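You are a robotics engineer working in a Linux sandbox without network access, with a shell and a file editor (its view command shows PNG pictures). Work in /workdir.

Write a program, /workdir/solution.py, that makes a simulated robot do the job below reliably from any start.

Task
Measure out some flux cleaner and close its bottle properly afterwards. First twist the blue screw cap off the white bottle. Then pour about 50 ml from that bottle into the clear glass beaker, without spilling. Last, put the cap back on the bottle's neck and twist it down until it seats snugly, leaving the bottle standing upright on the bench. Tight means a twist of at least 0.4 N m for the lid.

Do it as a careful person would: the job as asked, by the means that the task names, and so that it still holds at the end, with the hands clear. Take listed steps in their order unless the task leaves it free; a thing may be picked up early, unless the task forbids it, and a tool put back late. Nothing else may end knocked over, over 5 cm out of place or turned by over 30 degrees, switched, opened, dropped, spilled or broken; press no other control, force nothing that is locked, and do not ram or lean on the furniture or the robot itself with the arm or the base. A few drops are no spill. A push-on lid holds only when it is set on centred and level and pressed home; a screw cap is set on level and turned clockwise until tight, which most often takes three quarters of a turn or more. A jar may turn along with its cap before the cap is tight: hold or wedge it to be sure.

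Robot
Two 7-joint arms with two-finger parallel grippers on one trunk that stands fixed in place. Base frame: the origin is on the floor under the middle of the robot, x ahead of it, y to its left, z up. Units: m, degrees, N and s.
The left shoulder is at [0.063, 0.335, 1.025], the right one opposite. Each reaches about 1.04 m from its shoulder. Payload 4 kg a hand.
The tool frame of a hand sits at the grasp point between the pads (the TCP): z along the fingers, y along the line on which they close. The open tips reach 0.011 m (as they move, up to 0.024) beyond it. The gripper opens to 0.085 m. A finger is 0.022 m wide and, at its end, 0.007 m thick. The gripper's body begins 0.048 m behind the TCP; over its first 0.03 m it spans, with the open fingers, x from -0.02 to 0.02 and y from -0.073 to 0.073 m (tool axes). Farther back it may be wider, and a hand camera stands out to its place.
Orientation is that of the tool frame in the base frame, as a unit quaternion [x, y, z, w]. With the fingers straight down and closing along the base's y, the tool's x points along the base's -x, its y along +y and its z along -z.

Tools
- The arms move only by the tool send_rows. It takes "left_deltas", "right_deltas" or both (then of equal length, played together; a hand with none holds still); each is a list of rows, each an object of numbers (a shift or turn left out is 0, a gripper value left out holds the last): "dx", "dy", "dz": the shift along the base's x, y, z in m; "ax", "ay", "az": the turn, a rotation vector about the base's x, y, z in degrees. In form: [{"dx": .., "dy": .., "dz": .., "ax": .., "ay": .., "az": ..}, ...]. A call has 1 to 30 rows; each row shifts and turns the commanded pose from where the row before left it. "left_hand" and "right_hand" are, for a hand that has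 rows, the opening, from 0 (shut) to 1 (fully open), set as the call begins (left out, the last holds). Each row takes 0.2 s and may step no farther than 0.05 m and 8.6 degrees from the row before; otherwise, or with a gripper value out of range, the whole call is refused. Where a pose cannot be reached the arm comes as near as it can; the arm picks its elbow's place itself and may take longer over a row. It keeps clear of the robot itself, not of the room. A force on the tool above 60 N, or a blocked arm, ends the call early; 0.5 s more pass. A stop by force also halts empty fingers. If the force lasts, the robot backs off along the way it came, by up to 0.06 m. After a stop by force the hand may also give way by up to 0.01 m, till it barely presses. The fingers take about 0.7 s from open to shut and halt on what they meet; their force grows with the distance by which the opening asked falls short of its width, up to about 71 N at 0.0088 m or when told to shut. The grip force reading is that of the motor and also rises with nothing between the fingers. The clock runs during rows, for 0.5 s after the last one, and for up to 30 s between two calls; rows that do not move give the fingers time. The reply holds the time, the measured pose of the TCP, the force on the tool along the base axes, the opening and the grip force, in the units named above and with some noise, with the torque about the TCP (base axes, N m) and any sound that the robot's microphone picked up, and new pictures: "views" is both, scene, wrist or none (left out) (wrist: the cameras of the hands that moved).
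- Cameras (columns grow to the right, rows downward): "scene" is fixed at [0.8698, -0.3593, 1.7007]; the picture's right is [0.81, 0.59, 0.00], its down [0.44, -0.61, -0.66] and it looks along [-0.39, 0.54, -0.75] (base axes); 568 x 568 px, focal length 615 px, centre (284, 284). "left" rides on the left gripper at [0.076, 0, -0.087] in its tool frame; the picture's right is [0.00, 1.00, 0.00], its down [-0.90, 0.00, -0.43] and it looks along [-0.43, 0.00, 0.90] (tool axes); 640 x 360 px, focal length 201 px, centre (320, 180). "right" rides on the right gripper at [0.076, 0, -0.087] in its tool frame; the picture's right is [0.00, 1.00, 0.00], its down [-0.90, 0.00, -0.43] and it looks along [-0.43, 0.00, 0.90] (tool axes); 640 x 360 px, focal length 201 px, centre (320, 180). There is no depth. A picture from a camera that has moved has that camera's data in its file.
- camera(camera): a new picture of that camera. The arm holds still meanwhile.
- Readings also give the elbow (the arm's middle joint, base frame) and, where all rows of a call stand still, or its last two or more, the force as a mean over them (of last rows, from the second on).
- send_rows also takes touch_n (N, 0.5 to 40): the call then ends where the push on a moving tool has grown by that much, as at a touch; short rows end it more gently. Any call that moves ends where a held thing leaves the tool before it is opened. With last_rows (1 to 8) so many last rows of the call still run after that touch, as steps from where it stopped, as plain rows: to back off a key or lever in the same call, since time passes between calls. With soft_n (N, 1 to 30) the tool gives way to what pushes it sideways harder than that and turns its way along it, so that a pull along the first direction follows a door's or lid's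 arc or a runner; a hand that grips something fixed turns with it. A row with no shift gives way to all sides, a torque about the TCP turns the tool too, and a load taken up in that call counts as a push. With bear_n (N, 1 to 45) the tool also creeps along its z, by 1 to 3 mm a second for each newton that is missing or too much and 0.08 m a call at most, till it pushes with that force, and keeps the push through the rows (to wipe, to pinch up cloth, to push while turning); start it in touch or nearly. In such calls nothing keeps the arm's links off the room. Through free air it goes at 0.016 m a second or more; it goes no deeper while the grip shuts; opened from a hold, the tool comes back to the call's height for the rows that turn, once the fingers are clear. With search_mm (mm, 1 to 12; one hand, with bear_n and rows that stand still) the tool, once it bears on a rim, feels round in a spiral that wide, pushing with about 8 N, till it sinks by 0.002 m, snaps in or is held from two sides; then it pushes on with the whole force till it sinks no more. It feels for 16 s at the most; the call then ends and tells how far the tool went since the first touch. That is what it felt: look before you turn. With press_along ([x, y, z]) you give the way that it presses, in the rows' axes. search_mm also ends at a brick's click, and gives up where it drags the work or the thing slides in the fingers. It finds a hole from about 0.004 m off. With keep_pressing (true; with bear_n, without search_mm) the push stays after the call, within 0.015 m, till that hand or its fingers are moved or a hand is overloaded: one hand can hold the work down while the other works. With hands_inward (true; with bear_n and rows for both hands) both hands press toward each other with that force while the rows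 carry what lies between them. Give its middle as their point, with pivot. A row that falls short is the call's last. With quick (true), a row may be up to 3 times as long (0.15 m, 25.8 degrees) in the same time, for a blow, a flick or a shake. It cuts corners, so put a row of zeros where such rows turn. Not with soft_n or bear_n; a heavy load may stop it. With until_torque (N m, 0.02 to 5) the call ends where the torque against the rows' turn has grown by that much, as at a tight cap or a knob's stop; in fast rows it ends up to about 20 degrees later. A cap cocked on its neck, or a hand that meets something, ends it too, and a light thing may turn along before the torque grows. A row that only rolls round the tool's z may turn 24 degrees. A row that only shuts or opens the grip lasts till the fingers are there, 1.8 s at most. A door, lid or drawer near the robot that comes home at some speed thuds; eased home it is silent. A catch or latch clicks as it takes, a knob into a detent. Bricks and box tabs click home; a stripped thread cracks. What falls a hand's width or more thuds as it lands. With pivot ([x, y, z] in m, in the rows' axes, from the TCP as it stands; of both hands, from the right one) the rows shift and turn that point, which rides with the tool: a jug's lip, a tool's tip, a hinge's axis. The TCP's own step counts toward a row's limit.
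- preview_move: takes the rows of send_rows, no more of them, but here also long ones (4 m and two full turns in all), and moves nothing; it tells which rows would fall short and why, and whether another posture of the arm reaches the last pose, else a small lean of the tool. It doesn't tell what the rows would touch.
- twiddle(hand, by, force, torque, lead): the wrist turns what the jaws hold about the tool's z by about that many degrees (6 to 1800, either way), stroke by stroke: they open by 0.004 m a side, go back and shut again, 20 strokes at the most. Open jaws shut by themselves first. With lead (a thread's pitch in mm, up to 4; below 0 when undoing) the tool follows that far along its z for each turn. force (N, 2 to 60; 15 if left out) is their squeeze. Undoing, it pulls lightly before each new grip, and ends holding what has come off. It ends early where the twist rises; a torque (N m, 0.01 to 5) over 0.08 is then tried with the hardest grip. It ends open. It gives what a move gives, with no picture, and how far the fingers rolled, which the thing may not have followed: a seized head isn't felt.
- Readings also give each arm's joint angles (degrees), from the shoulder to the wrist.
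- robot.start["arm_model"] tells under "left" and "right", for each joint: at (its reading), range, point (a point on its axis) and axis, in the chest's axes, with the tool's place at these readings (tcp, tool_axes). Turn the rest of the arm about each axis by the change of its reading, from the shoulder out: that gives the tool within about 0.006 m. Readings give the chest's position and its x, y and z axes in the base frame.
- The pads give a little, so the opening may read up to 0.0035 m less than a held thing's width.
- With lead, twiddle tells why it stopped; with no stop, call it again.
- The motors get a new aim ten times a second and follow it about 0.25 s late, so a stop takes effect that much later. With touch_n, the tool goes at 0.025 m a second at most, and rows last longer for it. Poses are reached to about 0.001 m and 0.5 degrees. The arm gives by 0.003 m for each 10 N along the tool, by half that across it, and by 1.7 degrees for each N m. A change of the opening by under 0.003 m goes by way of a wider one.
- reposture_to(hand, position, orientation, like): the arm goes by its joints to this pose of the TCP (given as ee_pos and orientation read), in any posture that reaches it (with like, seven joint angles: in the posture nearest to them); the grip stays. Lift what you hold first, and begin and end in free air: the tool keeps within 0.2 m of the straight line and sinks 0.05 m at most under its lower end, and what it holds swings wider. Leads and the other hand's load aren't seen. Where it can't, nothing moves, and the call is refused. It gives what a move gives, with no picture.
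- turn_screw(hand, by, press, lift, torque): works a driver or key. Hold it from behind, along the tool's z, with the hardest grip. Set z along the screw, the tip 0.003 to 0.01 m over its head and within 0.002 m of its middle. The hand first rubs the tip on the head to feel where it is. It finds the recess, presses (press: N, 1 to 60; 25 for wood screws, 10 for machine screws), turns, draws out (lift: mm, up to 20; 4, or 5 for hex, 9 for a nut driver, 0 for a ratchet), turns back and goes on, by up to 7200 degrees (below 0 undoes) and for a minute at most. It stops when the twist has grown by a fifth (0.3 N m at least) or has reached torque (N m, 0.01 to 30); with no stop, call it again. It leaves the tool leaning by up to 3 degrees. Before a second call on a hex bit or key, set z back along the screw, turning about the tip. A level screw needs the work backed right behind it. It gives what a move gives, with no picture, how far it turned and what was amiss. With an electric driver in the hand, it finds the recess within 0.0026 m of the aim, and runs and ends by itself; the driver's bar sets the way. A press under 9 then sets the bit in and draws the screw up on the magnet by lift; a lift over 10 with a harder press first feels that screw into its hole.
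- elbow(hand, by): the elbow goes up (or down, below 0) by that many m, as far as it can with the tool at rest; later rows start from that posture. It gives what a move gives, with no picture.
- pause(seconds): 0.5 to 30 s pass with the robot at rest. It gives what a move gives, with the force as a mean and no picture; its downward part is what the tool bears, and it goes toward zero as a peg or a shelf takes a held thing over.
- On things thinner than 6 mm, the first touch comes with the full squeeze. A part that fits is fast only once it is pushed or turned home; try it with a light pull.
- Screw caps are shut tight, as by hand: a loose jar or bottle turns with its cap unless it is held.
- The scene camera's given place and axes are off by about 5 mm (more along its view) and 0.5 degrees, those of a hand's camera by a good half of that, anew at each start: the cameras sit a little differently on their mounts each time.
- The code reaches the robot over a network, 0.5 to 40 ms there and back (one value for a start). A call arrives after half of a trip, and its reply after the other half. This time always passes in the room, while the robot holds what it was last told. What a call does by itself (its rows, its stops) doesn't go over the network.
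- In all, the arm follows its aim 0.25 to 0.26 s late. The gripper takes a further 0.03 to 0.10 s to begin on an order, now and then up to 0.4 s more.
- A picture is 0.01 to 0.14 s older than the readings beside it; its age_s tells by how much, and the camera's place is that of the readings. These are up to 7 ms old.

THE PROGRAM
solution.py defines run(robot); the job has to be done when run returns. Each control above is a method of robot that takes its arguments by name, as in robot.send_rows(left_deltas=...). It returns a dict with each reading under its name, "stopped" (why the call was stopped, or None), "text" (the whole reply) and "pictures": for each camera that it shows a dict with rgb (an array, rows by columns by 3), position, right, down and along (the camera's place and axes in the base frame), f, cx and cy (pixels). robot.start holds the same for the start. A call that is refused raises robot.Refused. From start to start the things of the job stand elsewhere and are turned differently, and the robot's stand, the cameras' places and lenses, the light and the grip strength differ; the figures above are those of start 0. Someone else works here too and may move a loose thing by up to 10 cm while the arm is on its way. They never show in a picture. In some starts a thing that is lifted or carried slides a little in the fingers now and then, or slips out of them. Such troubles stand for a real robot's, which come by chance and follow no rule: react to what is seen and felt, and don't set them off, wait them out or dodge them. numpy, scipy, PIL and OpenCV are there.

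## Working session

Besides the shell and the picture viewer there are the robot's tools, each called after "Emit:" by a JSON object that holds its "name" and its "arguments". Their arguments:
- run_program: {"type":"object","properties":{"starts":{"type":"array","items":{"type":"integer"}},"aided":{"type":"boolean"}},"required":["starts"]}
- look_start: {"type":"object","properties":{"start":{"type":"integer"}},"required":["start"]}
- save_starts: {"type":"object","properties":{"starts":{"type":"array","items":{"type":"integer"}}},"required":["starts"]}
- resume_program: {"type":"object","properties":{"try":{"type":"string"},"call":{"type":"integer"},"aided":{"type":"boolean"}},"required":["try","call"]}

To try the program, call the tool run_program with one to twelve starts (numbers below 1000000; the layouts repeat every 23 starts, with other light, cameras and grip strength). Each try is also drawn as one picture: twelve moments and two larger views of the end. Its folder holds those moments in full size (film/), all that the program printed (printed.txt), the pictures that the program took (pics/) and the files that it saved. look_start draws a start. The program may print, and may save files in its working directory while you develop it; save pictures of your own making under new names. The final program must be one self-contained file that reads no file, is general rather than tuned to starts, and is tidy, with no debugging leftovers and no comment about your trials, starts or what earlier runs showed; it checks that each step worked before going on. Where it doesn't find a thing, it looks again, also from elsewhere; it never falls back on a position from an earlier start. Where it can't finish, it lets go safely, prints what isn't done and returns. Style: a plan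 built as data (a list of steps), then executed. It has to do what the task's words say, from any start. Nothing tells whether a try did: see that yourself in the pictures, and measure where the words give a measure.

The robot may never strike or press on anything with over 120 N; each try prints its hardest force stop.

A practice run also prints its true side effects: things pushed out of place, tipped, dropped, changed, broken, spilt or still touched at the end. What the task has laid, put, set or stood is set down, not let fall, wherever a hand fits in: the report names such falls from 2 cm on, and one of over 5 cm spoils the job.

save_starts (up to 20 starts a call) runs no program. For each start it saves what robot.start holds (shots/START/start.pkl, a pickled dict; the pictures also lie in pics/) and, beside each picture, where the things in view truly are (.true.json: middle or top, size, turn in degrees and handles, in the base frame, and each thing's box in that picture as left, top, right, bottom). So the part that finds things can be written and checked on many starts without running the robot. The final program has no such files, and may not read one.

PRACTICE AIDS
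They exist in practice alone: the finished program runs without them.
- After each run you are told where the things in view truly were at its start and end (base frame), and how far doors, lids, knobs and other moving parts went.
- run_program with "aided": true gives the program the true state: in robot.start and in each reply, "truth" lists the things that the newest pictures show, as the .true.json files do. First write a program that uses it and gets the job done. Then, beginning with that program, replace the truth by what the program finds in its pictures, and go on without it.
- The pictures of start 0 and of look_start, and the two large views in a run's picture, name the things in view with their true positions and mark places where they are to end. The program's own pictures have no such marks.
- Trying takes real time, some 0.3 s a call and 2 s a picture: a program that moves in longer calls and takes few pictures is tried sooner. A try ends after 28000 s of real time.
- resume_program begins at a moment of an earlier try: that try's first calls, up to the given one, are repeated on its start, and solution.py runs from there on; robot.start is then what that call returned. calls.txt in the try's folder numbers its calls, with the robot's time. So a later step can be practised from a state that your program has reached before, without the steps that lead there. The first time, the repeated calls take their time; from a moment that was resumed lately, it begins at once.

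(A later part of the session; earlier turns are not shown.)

View /workdir/dev/m2.png

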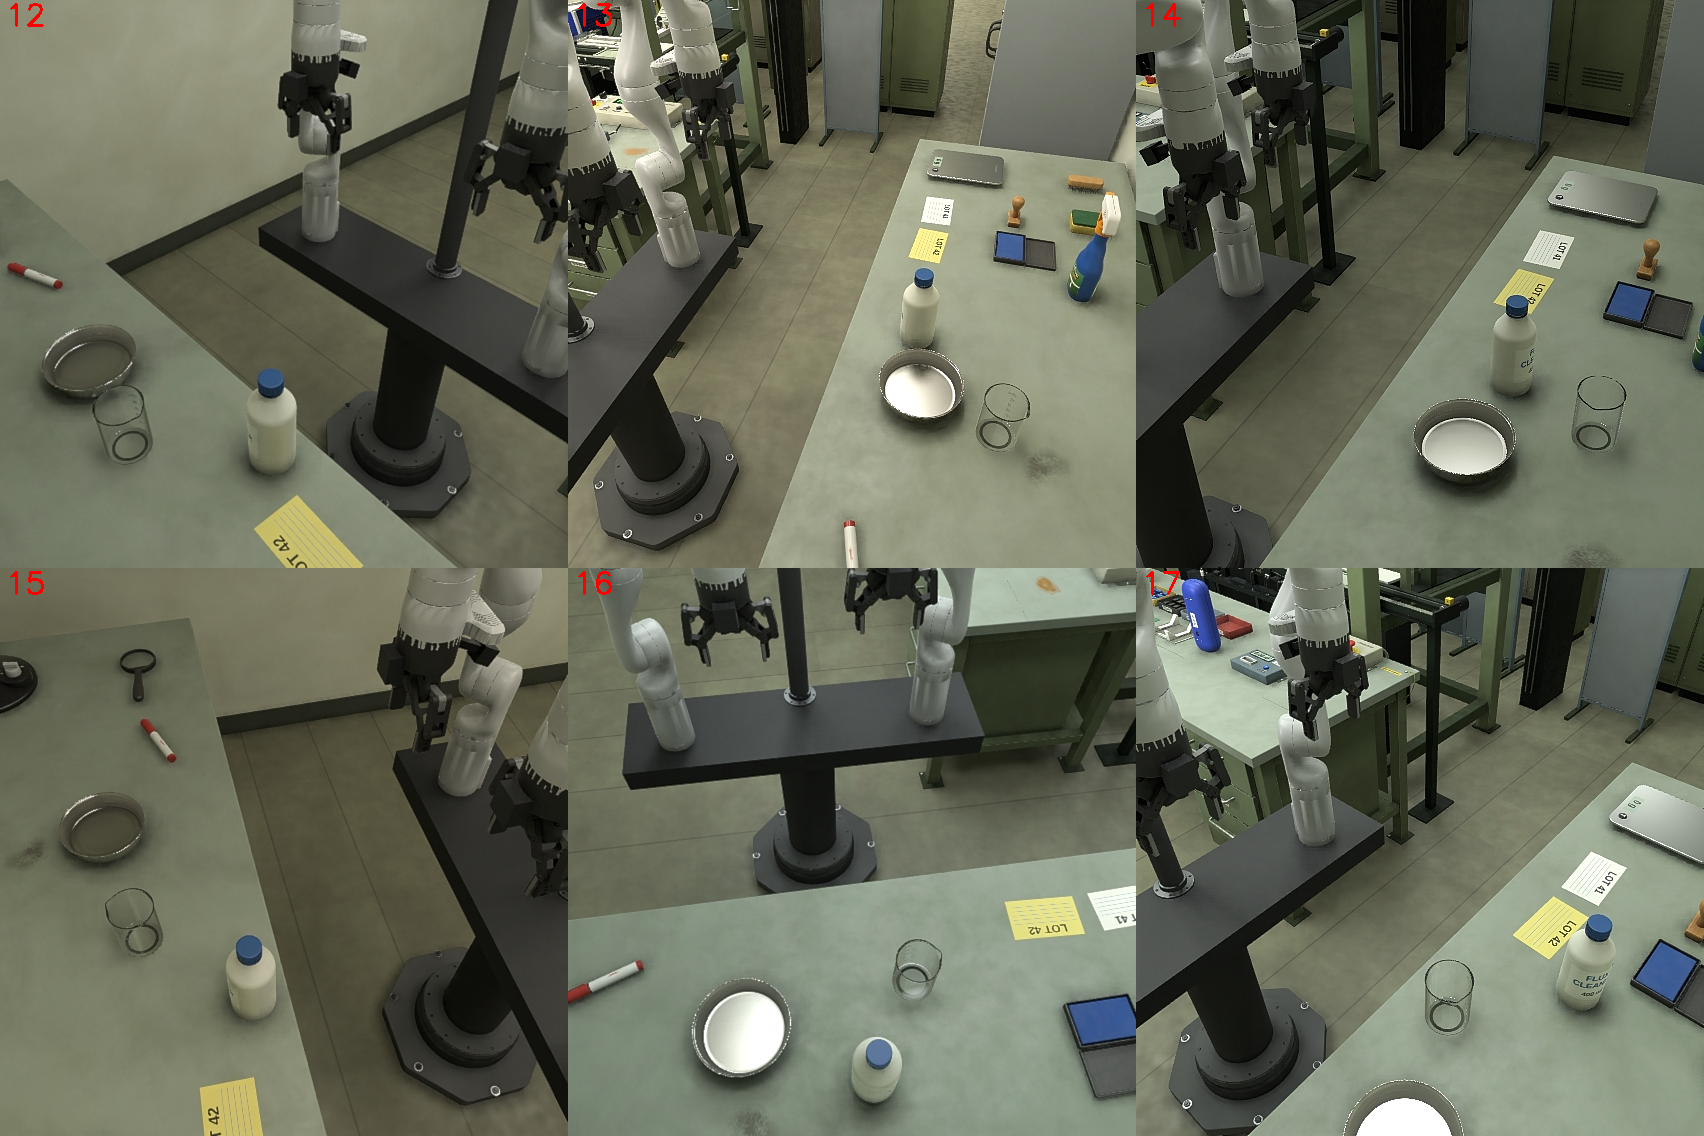

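View /workdir/dev/m3.png

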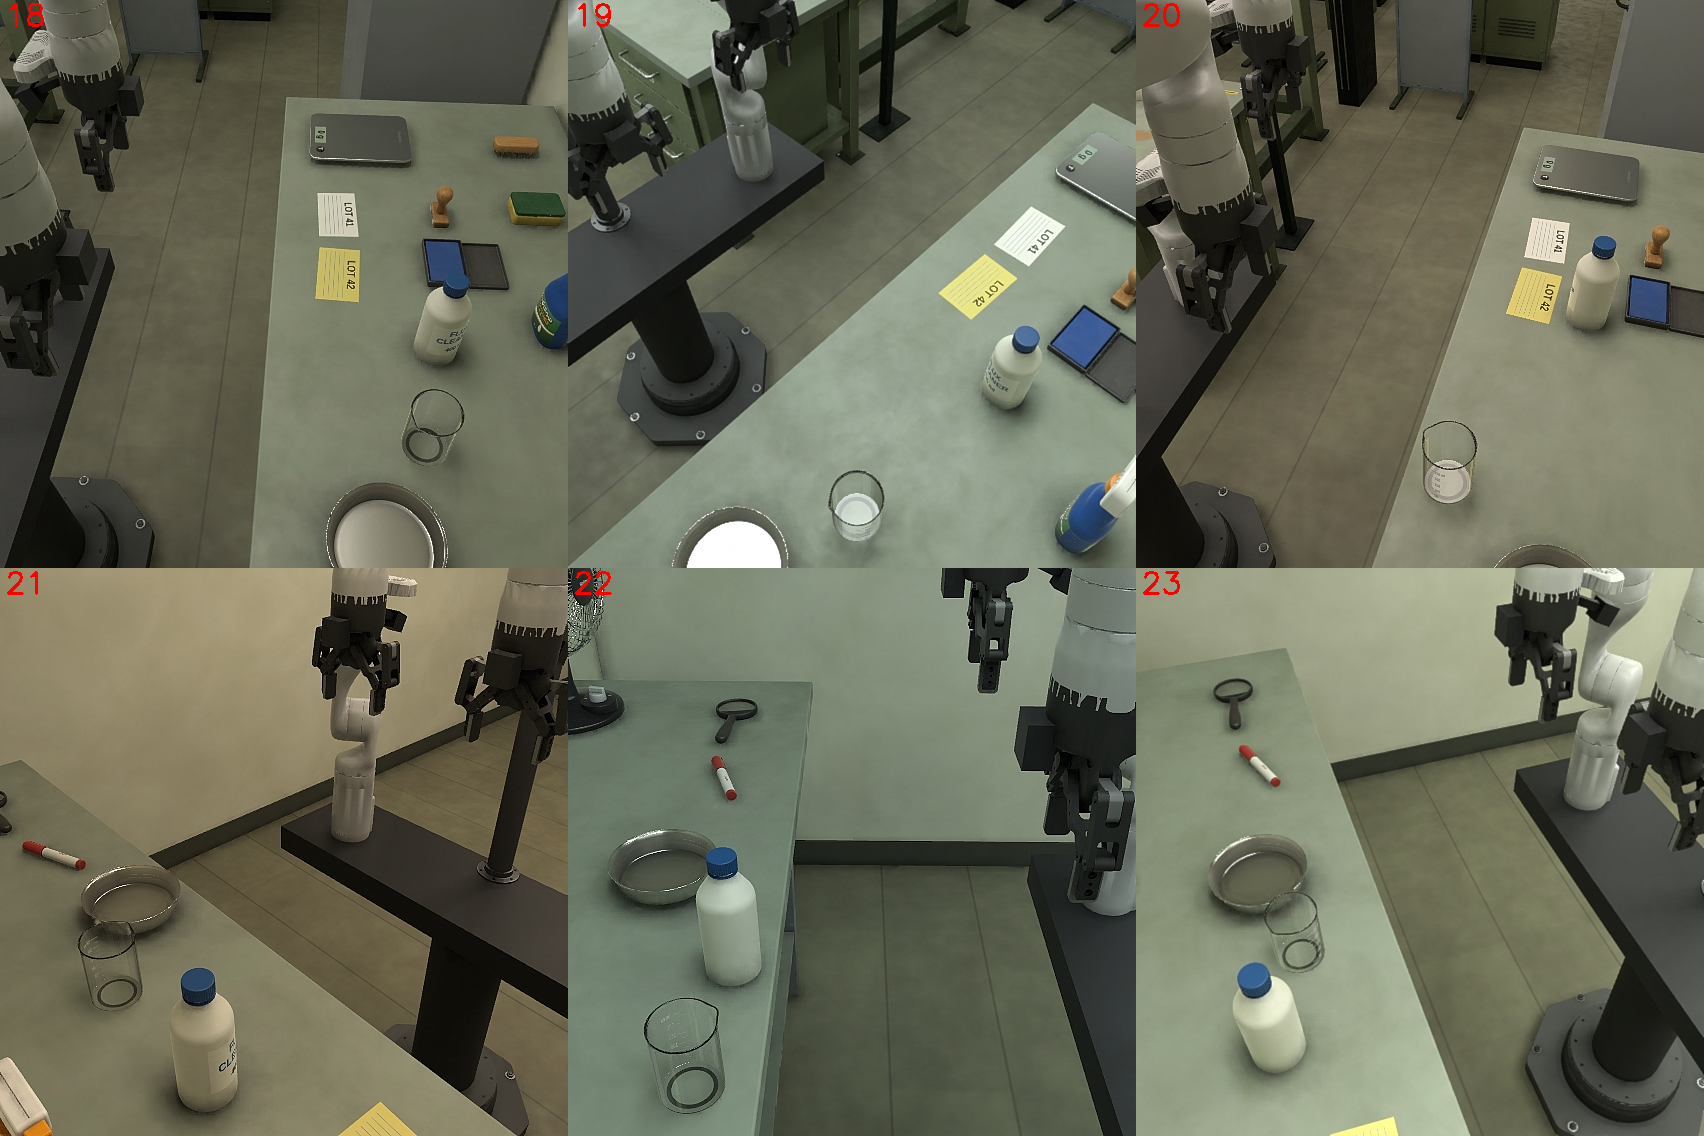

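```bash
cd /workdir; cat > dev/lib0.py <<'EOF'
import numpy as np, time, pickle
from scipy.spatial.transform import Rotation as Rot

class Bot:
    def __init__(s, robot):
        s.r = robot; s.last = robot.start
    def pose(s, h):
        return np.array(s.last[h+'_ee_pos']), Rot.from_quat(s.last[h+'_orientation'])
    def call(s, name, **k):
        out = getattr(s.r, name)(**k)
        if 'left_ee_pos' in out: s.last = out
        return out
    def rows(s, h, p, R, step=0.03, turn=6.0, nmin=1):
        p0, R0 = s.pose(h)
        d = np.array(p) - p0; w = np.degrees((R * R0.inv()).as_rotvec())
        n = int(max(nmin, np.ceil(np.linalg.norm(d)/step), np.ceil(np.linalg.norm(w)/turn)))
        return [dict(zip(('dx','dy','dz','ax','ay','az'), map(float, np.r_[d, w]/n)))]*n
    def move(s, h, p, R=None, step=0.03, turn=6.0, hand=None, **k):
        if R is None: R = s.pose(h)[1]
        rows = s.rows(h, p, R, step, turn)
        if hand is not None: k[h+'_hand'] = hand
        while rows:
            out = s.call('send_rows', **{h+'_deltas': rows[:30]}, **k); rows = rows[30:]
            if out['stopped']: print('STOPPED', out['stopped']); break
        p1, R1 = s.pose(h)
        print('move', h, np.round(p,4), 'err', np.round((p1-p)*1000,1), round(np.degrees((R1*R.inv()).magnitude()),2), s.last[h+'_joint angles'], s.last[h+'_ft_force'])
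        return out
    def grip(s, h, v, n=5, **k):
        return s.call('send_rows', **{h+'_deltas': [{}]*n, h+'_hand': v}, **k)

def side(yaw, pitch):
    y, p = np.radians([yaw, pitch])
    z = np.array([np.cos(y)*np.cos(p), np.sin(y)*np.cos(p), -np.sin(p)])
    yy = np.array([np.sin(y), -np.cos(y), 0.0])
    return Rot.from_matrix(np.c_[np.cross(yy, z), yy, z])
EOF
cat dev/lib0.py > solution.py; cat >> solution.py <<'EOF'
def run(robot):
    b = Bot(robot)
    print(robot.start.get('truth'))
    for t in (0.5, 1, 2, 2, 5, 5, 10):
        o = b.call('pause', seconds=t); print(t, o['left_ft_force'], o['left_ft_torque'], o['right_ft_force'], o['right_ft_torque'])
    print(o['text']); print(o.keys())
    o = robot.preview_move(left_deltas=[dict(dx=0.1, az=170), dict(ay=-70), dict(dx=0.6)]); print(o)
    o = b.call('camera', camera='scene'); print(o['text'], o.keys())
    R = side(-20, 20)
    o = b.call('reposture_to', hand='left', position=[0.55,0.25,1.15], orientation=list(R.as_quat())); print(o['text'])
    for c in ('left','scene'):
        o = b.call('camera', camera=c); print(o.get('truth'))
    print(dir(robot))
EOF
```

```text
(no output)
```

Emit:
{"name": "run_program", "arguments": {"starts": [0], "aided": true}}

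```text
start 0: the program ran to its end; ended at 36 s after 12 calls; force stops 0; side effects: none; picture: runs/003_start0/film.png
truly, at the start (base frame, m): flux cleaner bottle middle [0.782, 0.13, 0.984], turned 20.0 degrees; lab beaker middle [0.729, -0.005, 0.947], turned -136.0 degrees
truly, at the end (base frame, m): flux cleaner bottle middle [0.782, 0.13, 0.984], turned 20.0 degrees; lab beaker middle [0.729, -0.005, 0.947], turned -136.0 degrees; lid middle [0.782, 0.13, 1.063], turned 20.0 degrees; lot card middle [0.71, 0.32, 0.9], turned -93.0 degrees; lot card middle [0.71, 0.48, 0.9], turned -88.0 degrees
orientation: [0.806, -0.141, 0.565, 0.102]
left_ft_force: [-0.4, -0.4, 1.2]
left_ft_torque: [0.01, -0.02, 0.04]
left_finger_gap: 0.0854
left_gripper_force: 0.0
left_joint angles: [81.8, -23.9, 66.6, 133.0, -18.9, -14.2, 39.6]
left_elbow: [0.0461, 0.4952, 1.4117]
right_ee_pos: [0.3613, -0.1048, 1.2061]
right_orientation: [0.0, 1.0, 0.0, 0.0]
right_ft_force: [-0.5, 1.1, 0.0]
right_ft_torque: [0.02, 0.01, -0.01]
right_finger_gap: 0.0852
right_gripper_force: 0.1
right_joint angles: [32.2, 9.9, -5.8, 66.1, 1.0, 104.0, 142.4]
right_elbow: [0.1243, -0.295, 1.4398]
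chest position: [-0.0001, 0.0, 1.0248]
chest axes: [[1.0, 0.0, 0.0], [0.0, 1.0, 0.0], [0.0, 0.0, 1.0]]
[{'name': 'flux cleaner bottle', 'centre': [0.782, 0.13, 0.984], 'size': [0.068, 0.068, 0.168], 'yaw': 20.0, 'tilt': 0, 'foot_top_z': [0.9, 1.068]}, {'name': 'lab beaker', 'centre': [0.729, -0.005, 0.947], 'size': [0.075, 0.071, 0.095], 'yaw': -136.0, 'tilt': 0, 'foot_top_z': [0.9, 0.995]}, {'name': 'lid', 'centre': [0.782, 0.13, 1.063], 'size': [0.034, 0.034, 0.016], 'yaw': 20.0, 'tilt': 0, 'foot_top_z': [1.055, 1.071]}, {'name': 'lot card', 'centre': [0.71, 0.32, 0.9], 'size': [0.127, 0.076, 0.0], 'yaw': -93.0, 'tilt': 0, 'foot_top_z': [0.9, 0.9]}, {'name': 'lot card', 'centre': [0.71, 0.48, 0.9], 'size': [0.127, 0.076, 0.0], 'yaw': -88.0, 'tilt': 0, 'foot_top_z': [0.9, 0.9]}]
[{'name': 'flux cleaner bottle', 'centre': [0.782, 0.13, 0.984], 'size': [0.068, 0.068, 0.168], 'yaw': 20.0, 'tilt': 0, 'foot_top_z': [0.9, 1.068]}, {'name': 'lab beaker', 'centre': [0.729, -0.005, 0.947], 'size': [0.075, 0.071, 0.095], 'yaw': -136.0, 'tilt': 0, 'foot_top_z': [0.9, 0.995]}, {'name': 'lid', 'centre': [0.782, 0.13, 1.063], 'size': [0.034, 0.034, 0.016], 'yaw': 20.0, 'tilt': 0, 'foot_top_z': [1.055, 1.071]}, {'name': 'lot card', 'centre': [0.71, 0.32, 0.9], 'size': [0.127, 0.076, 0.0], 'yaw': -93.0, 'tilt': 0, 'foot_top_z': [0.9, 0.9]}, {'name': 'lot card', 'centre': [0.71, 0.48, 0.9], 'size': [0.127, 0.076, 0.0], 'yaw': -88.0, 'tilt': 0, 'foot_top_z': [0.9, 0.9]}]
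['Refused', '__class__', '__delattr__', '__dict__', '__dir__', '__doc__', '__eq__', '__firstlineno__', '__format__', '__ge__', '__getattr__', '__getattribute__', '__getstate__', '__gt__', '__hash__', '__init__', '__init_subclass__', '__le__', '__lt__', '__module__', '__ne__', '__new__', '__reduce__', '__reduce_ex__', '__repr__', '__setattr__', '__sizeof__', '__static_attributes__', '__str__', '__subclasshook__', '__weakref__', '_answer', '_n', 'start']
```

```bash
cd /workdir; ls -R runs/003_start0 | head -40; head -c 5000 runs/003_start0/printed.txt; cat runs/003_start0/calls.txt
```

```text
runs/003_start0:
calls.txt
film
film.png
pics
printed.txt
solution.py

runs/003_start0/film:
00_0s.png
01_5s.png
02_5s.png
03_13s.png
04_19s.png
05_29s.png
06_29s.png
07_29s.png
08_36s.png
09_36s.png
10_36s.png
11_36s.png

runs/003_start0/pics:
000_left.json
000_left.png
000_right.json
000_right.png
000_scene.json
000_scene.png
013_scene.json
013_scene.png
016_left.json
016_left.png
017_scene.json
017_scene.png
[{'name': 'flux cleaner bottle', 'centre': [0.782, 0.13, 0.984], 'size': [0.068, 0.068, 0.168], 'yaw': 20.0, 'tilt': 0, 'foot_top_z': [0.9, 1.068]}, {'name': 'lab beaker', 'centre': [0.729, -0.005, 0.947], 'size': [0.075, 0.071, 0.095], 'yaw': -136.0, 'tilt': 0, 'foot_top_z': [0.9, 0.995]}]
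0.5 [0.2, 0.0, 0.1] [-0.04, 0.03, 0.0] [0.4, -0.4, 0.4] [0.0, 0.03, 0.0]
1 [0.2, -0.8, -0.1] [0.0, -0.02, 0.03] [-0.2, -0.2, 0.3] [0.01, 0.0, -0.01]
2 [-0.2, 0.1, -0.2] [0.02, -0.02, 0.0] [1.0, -0.8, 0.4] [0.01, -0.02, 0.0]
2 [0.1, -1.1, 1.4] [0.03, -0.01, 0.0] [-1.1, -0.2, -0.4] [0.02, 0.01, 0.01]
5 [-0.1, 0.3, -0.6] [0.04, 0.02, 0.0] [-0.5, -0.4, -0.8] [-0.01, 0.01, -0.02]
5 [-0.2, -0.2, 0.4] [-0.01, 0.04, -0.04] [0.4, -0.4, -0.1] [0.0, -0.02, 0.02]
10 [0.0, 0.4, 0.3] [0.01, -0.02, 0.0] [0.5, 0.0, -0.1] [-0.01, -0.03, -0.01]
time_s: 29.2
left_ee_pos: [0.3375, 0.166, 1.206]
left_orientation: [0.0, 1.0, 0.0, 0.0]
left_ft_force: [0.0, 0.4, 0.3]
left_mean force: [-0.06, 0.04, 0.0]
left_ft_torque: [0.01, -0.02, 0.0]
left_finger_gap: 0.0854
left_gripper_force: 0.0
left_joint angles: [28.1, 2.3, -2.4, 74.8, 0.1, 102.9, 149.5]
left_elbow: [0.0795, 0.3247, 1.4454]
right_ee_pos: [0.3613, -0.1048, 1.2061]
right_orientation: [0.0, 1.0, 0.0, 0.0]
right_ft_force: [0.5, 0.0, -0.1]
right_mean force: [-0.01, 0.02, -0.02]
right_ft_torque: [-0.01, -0.03, -0.01]
right_finger_gap: 0.0852
right_gripper_force: 0.0
right_joint angles: [32.2, 9.9, -5.8, 66.1, 1.0, 104.0, 142.4]
right_elbow: [0.1243, -0.295, 1.4398]
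chest position: [-0.0001, 0.0, 1.0248]
chest axes: [[1.0, 0.0, 0.0], [0.0, 1.0, 0.0], [0.0, 0.0, 1.0]]
dict_keys(['stopped', 'text', 'time_s', 'left_ee_pos', 'left_orientation', 'left_ft_force', 'left_mean force', 'left_ft_torque', 'left_finger_gap', 'left_gripper_force', 'left_joint angles', 'left_elbow', 'right_ee_pos', 'right_orientation', 'right_ft_force', 'right_mean force', 'right_ft_torque', 'right_finger_gap', 'right_gripper_force', 'right_joint angles', 'right_elbow', 'chest position', 'chest axes', 'truth', 'pictures'])
{'stopped': None, 'text': 'left hand would fall short: row 3 (row 3: joint 4 at its end (1 is at the shoulder); short by 0.031 m and 0.0 degrees; no clear posture reaches the last pose from here)', 'left hand would fall short': 'row 3 (row 3: joint 4 at its end (1 is at the shoulder); short by 0.031 m and 0.0 degrees; no clear posture reaches the last pose from here)', 'truth': [{'name': 'flux cleaner bottle', 'centre': [0.782, 0.13, 0.984], 'size': [0.068, 0.068, 0.168], 'yaw': 20.0, 'tilt': 0, 'foot_top_z': [0.9, 1.068]}, {'name': 'lab beaker', 'centre': [0.729, -0.005, 0.947], 'size': [0.075, 0.071, 0.095], 'yaw': -136.0, 'tilt': 0, 'foot_top_z': [0.9, 0.995]}], 'pictures': {}}
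taken dict_keys(['stopped', 'text', 'taken', 'truth', 'pictures'])
time_s: 35.9
left_ee_pos: [0.5501, 0.2501, 1.1496]
left_orientation: [0.806, -0.141, 0.565, 0.102]
left_ft_force: [-0.4, -0.4, 1.2]
left_ft_torque: [0.01, -0.02, 0.04]
left_finger_gap: 0.0854
left_gripper_force: 0.0
left_joint angles: [81.8, -23.9, 66.6, 133.0, -18.9, -14.2, 39.6]
left_elbow: [0.0461, 0.4952, 1.4117]
right_ee_pos: [0.3613, -0.1048, 1.2061]
right_orientation: [0.0, 1.0, 0.0, 0.0]
right_ft_force: [-0.5, 1.1, 0.0]
right_ft_torque: [0.02, 0.01, -0.01]
right_finger_gap: 0.0852
right_gripper_force: 0.1
right_joint angles: [32.2, 9.9, -5.8, 66.1, 1.0, 104.0, 142.4]
right_elbow: [0.1243, -0.295, 1.4398]
chest position: [-0.0001, 0.0, 1.0248]
chest axes: [[1.0, 0.0, 0.0], [0.0, 1.0, 0.0], [0.0, 0.0, 1.0]]
[{'name': 'flux cleaner bottle', 'centre': [0.782, 0.13, 0.984], 'size': [0.068, 0.068, 0.168], 'yaw': 20.0, 'tilt': 0, 'foot_top_z': [0.9, 1.068]}, {'name': 'lab beaker', 'centre': [0.729, -0.005, 0.947], 'size': [0.075, 0.071, 0.095], 'yaw': -136.0, 'tilt': 0, 'foot_top_z': [0.9, 0.995]}, {'name': 'lid', 'centre': [0.782, 0.13, 1.063], 'size': [0.034, 0.034, 0.016], 'yaw': 20.0, 'tilt': 0, 'foot_top_z': [1.055, 1.071]}, {'name': 'lot card', 'centre': [0.71, 0.32, 0.9], 'size': [0.127, 0.076, 0.0], 'yaw': -93.0, 'tilt': 0, 'foot_top_z': [0.9, 0.9]}, {'name': 'lot card', 'centre': [0.71, 0.48, 0.9], 'size': [0.127, 0.076, 0.0], 'yaw': -88.0, 'tilt': 0, 'foot_top_z': [0.9, 0.9]}]
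[{'name': 'flux cleaner bottle', 'centre': [0.782, 0.13, 0.984], 'size': [0.068, 0.068, 0.168], 'yaw': 20.0, 'tilt': 0, 'foot_top_z': [0.9, 1.068]}, {'name': 'lab beaker', 'centre': [0.729, -0.005, 0.947], 'size': [0.075, 0.071, 0.095], 'yaw': -136.0, 'tilt': 0, 'foot_top_z': [0.9, 0.995]}, {'name': 'lid', 'centre': [0.782, 0.13, 1.063], 'size': [0.034, 0.034, 0.016], 'yaw': 20.0, 'tilt': 0, 'foot_top_z': [1.055, 1.071]}, {'name': 'lot card', 'centre': [0.71, 0.32, 0.9], 'size': [0.127, 0.076, 0.0], 'yaw': -93.0, 'tilt': 0, 'foot_top_z': [0.9, 0.9]}, {'name': 'lot card', 'centre': [0.71, 0.48, 0.9], 'size': [0.127, 0.076, 0.0], 'yaw': -88.0, 'tilt': 0, 'foot_top_z': [0.9, 0.9]}]
['Refused', '__class__', '__delattr__', '__dict__', '__dir__', '__doc__', '__eq__', '__firstlineno__', '1 1.1 s pause
2 2.6 s pause
3 5.1 s pause
4 7.7 s pause
5 13.2 s pause
6 18.7 s pause
7 29.2 s pause
8 29.2 s preview_move
9 29.3 s camera
10 35.9 s reposture_to
11 35.9 s camera
12 35.9 s camera
```

View /workdir/runs/003_start0/film.png

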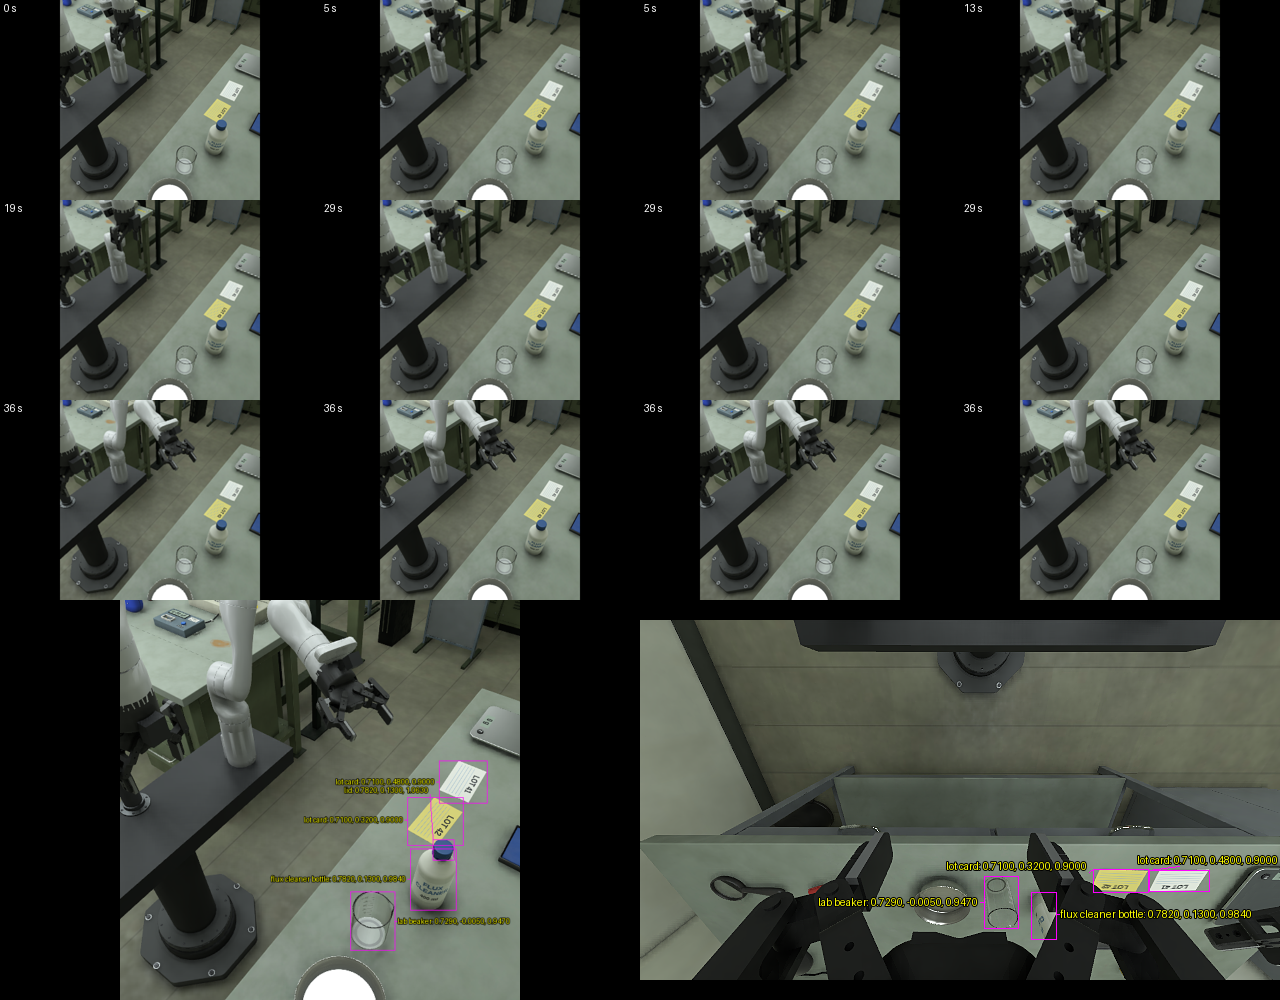

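View /workdir/runs/003_start0/pics/016_left.png

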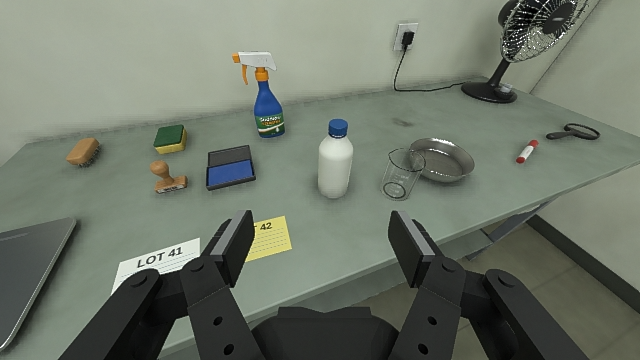

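```bash
cd /workdir; cat > dev/kin.py <<'EOF'
import numpy as np, pickle
from scipy.spatial.transform import Rotation as Rot
def rodr(a, t):
    K = np.array([[0,-a[2],a[1]],[a[2],0,-a[0]],[-a[1],a[0],0]])
    return np.eye(3) + np.sin(t)*K + (1-np.cos(t))*K@K
class Kin:
    def __init__(s, start, h):
        m = start['arm_model'][h]; c = np.array(start['chest position']); A = np.array(start['chest axes']).T
        s.at = np.array(m['at']); s.lim = np.array(m['range'])
        s.pts = np.array(m['point'])@A.T + c; s.ax = np.array(m['axis'])@A.T
        s.ax /= np.linalg.norm(s.ax,axis=1)[:,None]
        s.p = A@np.array(m['tcp']) + c; s.R = Rot.from_matrix(A@np.array(m['tool_axes']).T).as_matrix()
    def fk(s, q):
        R = np.eye(3); t = np.zeros(3); P=[]; A=[]
        for a, p, d in zip(s.ax, s.pts, np.radians(q - s.at)):
            P.append(R@p+t); A.append(R@a)
            Q = rodr(a, d); t = t + R@(p - Q@p); R = R@Q
        return R@s.p+t, R@s.R, np.array(P), np.array(A)
if __name__=='__main__':
    st = pickle.load(open('shots/0/start.pkl','rb'))
    k = Kin(st,'left')
    p,R,P,A = k.fk(np.array([81.8, -23.9, 66.6, 133.0, -18.9, -14.2, 39.6])); print(p, Rot.from_matrix(R).as_quat())
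    np.set_printoptions(precision=4,suppress=True)
    for h in ('left','right'):
        k = Kin(st,h)
        p,R,P,A = k.fk(np.zeros(7)); print(h,p,R,P,A,sep='\n')
EOF
python3 dev/kin.py
```

```text
[0.5501404  0.24982333 1.15037293] [ 0.80607592 -0.14108399  0.5655537   0.10240084]
left
[0.0598 0.3286 2.0694]
[[-1.      0.0002 -0.    ]
 [-0.0002 -1.      0.    ]
 [-0.      0.      1.    ]]
[[0.0599 0.33   0.8964]
 [0.0599 0.3353 1.0248]
 [0.0598 0.3418 1.2352]
 [0.0599 0.3354 1.4455]
 [0.0598 0.329  1.654 ]
 [0.0598 0.3288 1.7599]
 [0.0598 0.3286 1.9274]]
[[ 0.      0.     -1.    ]
 [-0.0001  1.      0.    ]
 [-0.      0.      1.    ]
 [-0.0001  1.     -0.    ]
 [ 0.0001 -0.      1.    ]
 [-0.0002  1.     -0.    ]
 [-0.      0.      1.    ]]
right
[ 0.0599 -0.3286  2.0695]
[[-1.     -0.0001 -0.    ]
 [ 0.0001 -1.     -0.    ]
 [-0.     -0.      1.    ]]
[[ 0.0599 -0.33    0.8964]
 [ 0.0599 -0.3354  1.0248]
 [ 0.06   -0.3417  1.2352]
 [ 0.0598 -0.3353  1.4456]
 [ 0.0599 -0.3291  1.654 ]
 [ 0.0599 -0.3288  1.76  ]
 [ 0.0599 -0.3286  1.9274]]
[[ 0.      0.      1.    ]
 [-0.      1.      0.    ]
 [ 0.0001 -0.     -1.    ]
 [-0.      1.      0.    ]
 [ 0.0001  0.     -1.    ]
 [ 0.0001  1.      0.    ]
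 [ 0.      0.     -1.    ]]
```

```bash
cd /workdir; cat >> dev/lib0.py <<'EOF'

def brief(o, *hs):
    keep=[l for l in o['text'].split('\n') if not l.startswith(('chest','left_','right_')) or (l.startswith(hs) and 'elbow' not in l)]
    print('  | '+'; '.join(keep))
def thing(o, name):
    for t in o.get('truth', []):
        if t['name'].startswith(name): return t
def tr(o):
    print('  truth', [(t['name'][:8], t['centre'], t['yaw'], t['tilt'], {k:v for k,v in t.items() if k not in ('name','centre','yaw','tilt','size','foot_top_z')}) for t in o.get('truth', []) if t['name'][:3] in ('flu','lab','lid')])
EOF
cat dev/lib0.py > solution.py; cat >> solution.py <<'EOF'
def run(robot):
    b = Bot(robot)
    B = np.array(thing(robot.start,'flux')['centre']); B[2]=0.99
    R = side(-20, 12); z = R.apply([0,0,1])
    b.call('reposture_to', hand='left', position=list(B-0.14*z+[0,0,0.1]), orientation=list(R.as_quat()))
    b.move('left', B-0.10*z, R)
    tr(b.call('camera', camera='left'))
    brief(b.call('pause', seconds=10),'left')
    b.move('left', B, R, step=0.015)
    tr(b.call('camera', camera='left'))
    brief(b.grip('left', 0.0),'left')
    b.move('left', B+[0,0,0.05], R, step=0.01)
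    tr(b.call('camera', camera='left'))
    for i in range(4):
        t=time.time(); o=b.call('pause', seconds=10); print(o['left_mean force'], o['right_mean force'], time.time()-t)
    b.move('left', B+[0,0,0.13], R, step=0.02)
    W = np.array([0.56,-0.12,1.12]); R2 = side(-45,12)
    b.move('left', [0.56,0.1,1.12], side(-35,12))
    Rd = Rot.from_quat([0,1,0,0])
    b.move('right', [0.40,-0.25,1.26], Rd)
    b.move('left', W, R2)
    W[2]=1.0
    b.move('left', W, R2)
    o=b.call('camera', camera='left'); tr(o)
    L = np.array(thing(o,'lid')['centre'])
    b.move('right', L+[0,0,0.10], Rd, hand=0.6)
    tr(b.call('camera', camera='right'))
    b.move('right', L+[0,0,0.014], Rd, step=0.01)
    for c in ('left','right','scene'): tr(b.call('camera', camera=c))
    o=b.call('twiddle', hand='right', by=-720, force=60, lead=-3); brief(o,'left','right')
    for c in ('left','right','scene'): tr(b.call('camera', camera=c))
EOF
```

```text
(no output)
```

Emit:
{"name": "run_program", "arguments": {"starts": [0], "aided": true}}

```text
start 0: the program crashed; ended at 10 s after 3 calls; force stops 0; side effects: none; picture: runs/004_start0/film.png
truly, at the start (base frame, m): flux cleaner bottle middle [0.782, 0.13, 0.984], turned 20.0 degrees; lab beaker middle [0.729, -0.005, 0.947], turned -136.0 degrees
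truly, at the end (base frame, m): flux cleaner bottle middle [0.782, 0.13, 0.984], turned 20.0 degrees; lab beaker middle [0.729, -0.005, 0.947], turned -136.0 degrees; lid middle [0.782, 0.13, 1.063], turned 20.0 degrees; lot card middle [0.71, 0.32, 0.9], turned -93.0 degrees; ink pad middle [0.94, 0.35, 0.908], turned -90.0 degrees; steel parts dish middle [0.76, -0.152, 0.921], turned -90.0 degrees; lot card middle [0.71, 0.48, 0.9], turned -88.0 degrees; left side bench drawer middle [0.787, 0.404, 0.778], slid to 0.0 (shut 0.0, open 0.415); flux cleaner spray bottle middle [1.06, 0.228, 1.012], turned -90.0 degrees; flux cleaner spray bottle trigger middle [1.06, 0.259, 1.08], turned to -0.0 degrees (shut 0.0, open 20.0); rubber stamp middle [0.91, 0.48, 0.939], turned -90.0 degrees
truly, parts that move: left side bench drawer slides from 0 (shut) to 415 (open) mm: 0 at the start, 0 to 0 on the way, 0 at the end; flux cleaner spray bottle trigger turns from 0 (shut) to 20 (open) degrees: -0 at the start, -0 to -0 on the way, -0 at the end
move left [0.6901 0.1635 1.0108] err [ 0.8 -1.8 -0.1] 0.25 [-8.5, 38.5, -26.4, 123.6, 4.1, -55.4, 14.8] [-0.1, -0.2, -0.2]
Traceback (most recent call last):
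  File "solution.py", line 51, in run
    tr(b.call('camera', camera='left'))
    ~~^^^^^^^^^^^^^^^^^^^^^^^^^^^^^^^^^
  File "solution.py", line 44, in tr
    print('  truth', [(t['name'][:8], t['centre'], t['yaw'], t['tilt'], {k:v for k,v in t.items() if k not in ('name','centre','yaw','tilt','size','foot_top_z')}) for t in o.get('truth', []) if t['name'][:3] in ('flu','lab','lid')])
                                                   ~^^^^^^^
KeyError: 'yaw'
```

```bash
cd /workdir; python3 - <<'EOF'
import re
for f in ('dev/lib0.py','solution.py'):
    s=open(f).read()
    s=s.replace("t['yaw'], t['tilt']","t.get('yaw'), t.get('tilt')").replace("if t['name'][:3] in ('flu','lab','lid')","if t['name'] in ('flux cleaner bottle','lab beaker','lid')").replace("if t['name'].startswith(name): return t","if t['name'].startswith(name) and 'spray' not in t['name']: return t")
    open(f,'w').write(s)
EOF
```

```text
(no output)
```

Emit:
{"name": "run_program", "arguments": {"starts": [0], "aided": true}}

```text
start 0: the program ran to its end; ended at 129 s after 29 calls; force stops 0; side effects: wash is still touched; wash/cap is still touched; picture: runs/005_start0/film.png
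truly, at the start (base frame, m): flux cleaner bottle middle [0.782, 0.13, 0.984], turned 20.0 degrees; lab beaker middle [0.729, -0.005, 0.947], turned -136.0 degrees
truly, at the end (base frame, m): flux cleaner bottle middle [0.561, -0.123, 0.996], turned -1.0 degrees; lab beaker middle [0.729, -0.005, 0.947], turned -136.0 degrees; lid middle [0.562, -0.123, 1.084], turned 3.0 degrees; steel parts dish middle [0.76, -0.152, 0.921], turned -90.0 degrees; marker pen middle [0.72, -0.45, 0.909], turned -70.0 degrees; right side bench drawer middle [0.787, -0.404, 0.778], slid to 0.0 (shut 0.0, open 0.415)
truly, parts that move: left side bench drawer slides from 0 (shut) to 415 (open) mm: 0 at the start, 0 to 0 on the way, 0 at the end; flux cleaner spray bottle trigger turns from 0 (shut) to 20 (open) degrees: -0 at the start, -0 to -0 on the way, -0 at the end; right side bench drawer slides from 0 (shut) to 415 (open) mm: 0 at the start, 0 to 0 on the way, 0 at the end
[ 1.3 -1.1  0.9] 0.26 [14.3, 8.7, 2.2, 56.9, -0.5, 114.4, 167.6] [-0.4, -0.1, -0.8]
move left [ 0.56 -0.12  1.12] err [ 0.6  0.7 -1.1] 0.22 [12.4, 26.8, -36.1, 114.4, -6.1, -35.2, 19.9] [-0.2, 0.4, -2.3]
move left [ 0.56 -0.12  1.  ] err [-0.2 -1.4  0.4] 0.26 [15.9, 43.4, -33.5, 120.1, -1.5, -55.9, 23.2] [0.2, -0.3, -2.9]
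  truth [('flux cle', [0.561, -0.123, 0.994], -4.0, 0, {}), ('lab beak', [0.729, -0.005, 0.947], -136.0, 0, {}), ('lid', [0.562, -0.123, 1.074], -4.0, 0, {})]
move right [ 0.562 -0.123  1.174] err [-0.8  1.9 -2.9] 0.16 [22.4, 36.9, -0.4, 30.8, 0.3, 112.4, 157.4] [-0.2, 0.6, -0.2]
  truth [('flux cle', [0.561, -0.123, 0.995], -4.0, 0, {}), ('lab beak', [0.729, -0.005, 0.947], -136.0, 0, {}), ('lid', [0.562, -0.123, 1.074], -4.0, 0, {})]
move right [ 0.562 -0.123  1.088] err [-0.8 -1.   2.2] 0.0 [22.8, 32.8, 1.4, 53.3, -0.7, 93.9, 158.2] [0.0, 0.5, 1.2]
  truth [('flux cle', [0.561, -0.123, 0.995], -4.0, 0, {}), ('lab beak', [0.729, -0.005, 0.947], -136.0, 0, {}), ('lid', [0.562, -0.123, 1.074], -4.0, 0, {})]
  truth [('flux cle', [0.561, -0.123, 0.995], -4.0, 0, {}), ('lab beak', [0.729, -0.005, 0.947], -136.0, 0, {}), ('lid', [0.562, -0.123, 1.074], -4.0, 0, {})]
  truth [('flux cle', [0.562, -0.123, 0.995], -4.0, 0, {}), ('lab beak', [0.729, -0.005, 0.947], -136.0, 0, {}), ('lid', [0.562, -0.123, 1.074], -4.0, 0, {})]
  | time_s: 128.8; left_ee_pos: [0.5599, -0.1218, 1.0024]; left_orientation: [0.717, -0.298, 0.582, 0.242]; left_ft_force: [0.0, 0.3, -2.7]; left_ft_torque: [-0.01, 0.03, 0.0]; left_finger_gap: 0.0651; left_gripper_force: 64.4; left_joint angles: [16.0, 43.2, -33.4, 120.1, -1.5, -55.9, 23.2]; right_ee_pos: [0.5626, -0.1228, 1.0997]; right_orientation: [-0.044, 0.999, 0.001, -0.003]; right_ft_force: [0.4, -0.1, -0.2]; right_ft_torque: [0.01, 0.01, -0.02]; right_finger_gap: 0.0334; right_gripper_force: 71.0; right_joint angles: [14.7, 34.7, -17.4, 49.7, 9.7, 96.9, 157.0]; fingers rolled: -361.0; strokes: 4; stopped: it has come off its thread and is still held
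  truth [('flux cle', [0.561, -0.123, 0.996], -1.0, 0, {}), ('lab beak', [0.729, -0.005, 0.947], -136.0, 0, {}), ('lid', [0.562, -0.123, 1.084], 3.0, 1, {})]
  truth [('flux cle', [0.561, -0.123, 0.996], -1.0, 0, {}), ('lab beak', [0.729, -0.005, 0.947], -136.0, 0, {}), ('lid', [0.562, -0.123, 1.084], 3.0, 1, {})]
  truth [('flux cle', [0.561, -0.123, 0.996], -1.0, 0, {}), ('lab beak', [0.729, -0.005, 0.947], -136.0, 0, {}), ('lid', [0.562, -0.123, 1.084], 3.0, 1, {})]
```

```bash
cd /workdir; head -22 runs/005_start0/printed.txt | cut -c1-700; cat runs/005_start0/calls.txt | tr '\n' ';'; ls runs/005_start0/pics | grep png; cat > dev/mont.py <<'EOF'
import sys, cv2, numpy as np, glob, os
# usage: mont.py out cols width files...
out, cols, w = sys.argv[1], int(sys.argv[2]), int(sys.argv[3])
ims=[]
for f in sys.argv[4:]:
    im=cv2.imread(f); h=int(w*9/16)
    s=min(w/im.shape[1], h/im.shape[0]) if os.environ.get('SQ') is None else w/im.shape[1]
    if os.environ.get('SQ'): h=w
    im=cv2.resize(im,None,fx=s,fy=s,interpolation=cv2.INTER_AREA if s<1 else cv2.INTER_CUBIC)
    c=np.zeros((h,w,3),np.uint8); c[:im.shape[0],:im.shape[1]]=im[:h,:w]
    cv2.putText(c,os.path.basename(f)[:-4],(3,14),0,0.5,(0,255,255),1); ims.append(c)
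while len(ims)%cols: ims.append(np.zeros_like(ims[0]))
cv2.imwrite(out,np.vstack([np.hstack(ims[i:i+cols]) for i in range(0,len(ims),cols)]))
EOF
python3 dev/mont.py dev/v.png 3 560 $(ls runs/005_start0/pics/*_{left,right}.png | grep -v 000_ | sort)
```

```text
move left [0.6901 0.1635 1.0108] err [ 0.5 -1.8 -0.3] 0.1 [-8.7, 38.7, -26.3, 123.7, 4.7, -55.9, 14.6] [0.0, -0.2, -0.1]
  truth [('flux cle', [0.782, 0.13, 0.984], 20.0, 0, {}), ('lab beak', [0.729, -0.005, 0.947], -136.0, 0, {}), ('lid', [0.782, 0.13, 1.063], 20.0, 0, {})]
  | time_s: 20.0; left_ee_pos: [0.6908, 0.1622, 1.0105]; left_orientation: [0.765, -0.135, 0.62, 0.11]; left_ft_force: [-0.3, 0.1, -0.4]; left_mean force: [0.0, -0.05, 0.01]; left_ft_torque: [-0.04, 0.06, -0.04]; left_finger_gap: 0.0854; left_gripper_force: 0.1; left_joint angles: [-8.7, 38.6, -26.3, 123.7, 4.7, -55.8, 14.6]
move left [0.782 0.13  0.99 ] err [-0.7  1.9  0.4] 0.14 [-3.9, 47.1, -24.2, 105.9, 4.0, -47.0, 15.8] [0.3, -0.7, -0.2]
  truth [('flux cle', [0.782, 0.13, 0.984], 20.0, 0, {}), ('lab beak', [0.729, -0.005, 0.947], -136.0, 0, {}), ('lid', [0.782, 0.13, 1.063], 20.0, 0, {})]
  | time_s: 24.1; left_ee_pos: [0.7809, 0.1318, 0.9907]; left_orientation: [0.765, -0.135, 0.62, 0.109]; left_ft_force: [0.7, -1.1, -0.6]; left_mean force: [-0.1, -0.27, 0.06]; left_ft_torque: [0.05, -0.02, -0.01]; left_finger_gap: 0.066; left_gripper_force: 68.3; left_joint angles: [-3.9, 47.1, -24.2, 106.0, 3.9, -47.0, 15.9]; left joints allow a turn about the tool's z of: [330.0, -340.0]
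move left [0.782 0.13  1.04 ] err [-0.9 -1.2  0. ] 0.06 [-3.9, 41.1, -24.7, 104.6, 1.9, -40.2, 15.1] [-0.7, -0.1, -2.7]
  truth [('flux cle', [0.783, 0.128, 1.033], 21.0, 0, {}), ('lab beak', [0.729, -0.005, 0.947], -136.0, 0, {}), ('lid', [0.783, 0.128, 1.113], 21.0, 0, {})]
[-0.05, 0.11, -2.5] [-0.01, 0.05, 0.02] 7.562542676925659
[0.01, 0.0, -2.45] [-0.05, -0.01, 0.07] 10.216087102890015
[0.05, -0.01, -2.53] [0.01, -0.01, -0.07] 9.208760261535645
[-0.1, -0.04, -2.48] [-0.01, -0.03, 0.0] 9.198164463043213
move left [0.782 0.13  1.12 ] err [0.3 1.1 1.3] 0.06 [-5.0, 32.6, -25.5, 100.1, 0.4, -27.7, 13.4] [-0.2, 0.2, -2.3]
move left [0.56 0.1  1.12] err [ 0.3 -1.6 -0.4] 0.26 [-24.6, 14.9, -44.0, 132.7, 21.4, -40.2, -2.9] [0.5, 0.2, -2.2]
move right [ 0.4  -0.25  1.26] err [ 1.3 -1.1  0.9] 0.26 [14.3, 8.7, 2.2, 56.9, -0.5, 114.4, 167.6] [-0.4, -0.1, -0.8]
move left [ 0.56 -0.12  1.12] err [ 0.6  0.7 -1.1] 0.22 [12.4, 26.8, -36.1, 114.4, -6.1, -35.2, 19.9] [-0.2, 0.4, -2.3]
move left [ 0.56 -0.12  1.  ] err [-0.2 -1.4  0.4] 0.26 [15.9, 43.4, -33.5, 120.1, -1.5, -55.9, 23.2] [0.2, -0.3, -2.9]
  truth [('flux cle', [0.561, -0.123, 0.994], -4.0, 0, {}), ('lab beak', [0.729, -0.005, 0.947], -136.0, 0, {}), ('lid', [0.562, -0.123, 1.074], -4.0, 0, {})]
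move right [ 0.562 -0.123  1.174] err [-0.8  1.9 -2.9] 0.16 [22.4, 36.9, -0.4, 30.8, 0.3, 112.4, 157.4] [-0.2, 0.6, -0.2]
  truth [('flux cle', [0.561, -0.123, 0.995], -4.0, 0, {}), ('lab beak', [0.729, -0.005, 0.947], -136.0, 0, {}), ('lid', [0.562, -0.123, 1.074], -4.0, 0, {})]
move right [ 0.562 -0.123  1.088] err [-0.8 -1.   2.2] 0.0 [22.8, 32.8, 1.4, 53.3, -0.7, 93.9, 158.2] [0.0, 0.5, 1.2]
  truth [('flux cle', [0.561, -0.123, 0.995], -4.0, 0, {}), ('lab beak', [0.729, -0.005, 0.947], -136.0, 0, {}), ('lid', [0.562, -0.123, 1.074], -4.0, 0, {})]
1 8.0 s reposture_to;2 9.5 s send_rows;3 9.5 s camera;4 20.0 s pause;5 21.9 s send_rows;6 22.0 s camera;7 24.1 s send_rows;8 25.7 s send_rows;9 25.7 s camera;10 36.2 s pause;11 46.8 s pause;12 57.3 s pause;13 67.8 s pause;14 69.3 s send_rows;15 71.6 s send_rows;16 73.3 s send_rows;17 75.5 s send_rows;18 77.0 s send_rows;19 77.0 s camera;20 79.1 s send_rows;21 79.2 s camera;22 81.5 s send_rows;23 81.5 s camera;24 81.6 s camera;25 81.6 s camera;26 128.8 s twiddle;27 128.8 s camera;28 128.8 s camera;29 128.9 s camera;000_left.png
000_right.png
000_scene.png
004_left.png
008_left.png
012_left.png
027_left.png
030_right.png
032_left.png
033_right.png
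034_scene.png
037_left.png
038_right.png
039_scene.png
```

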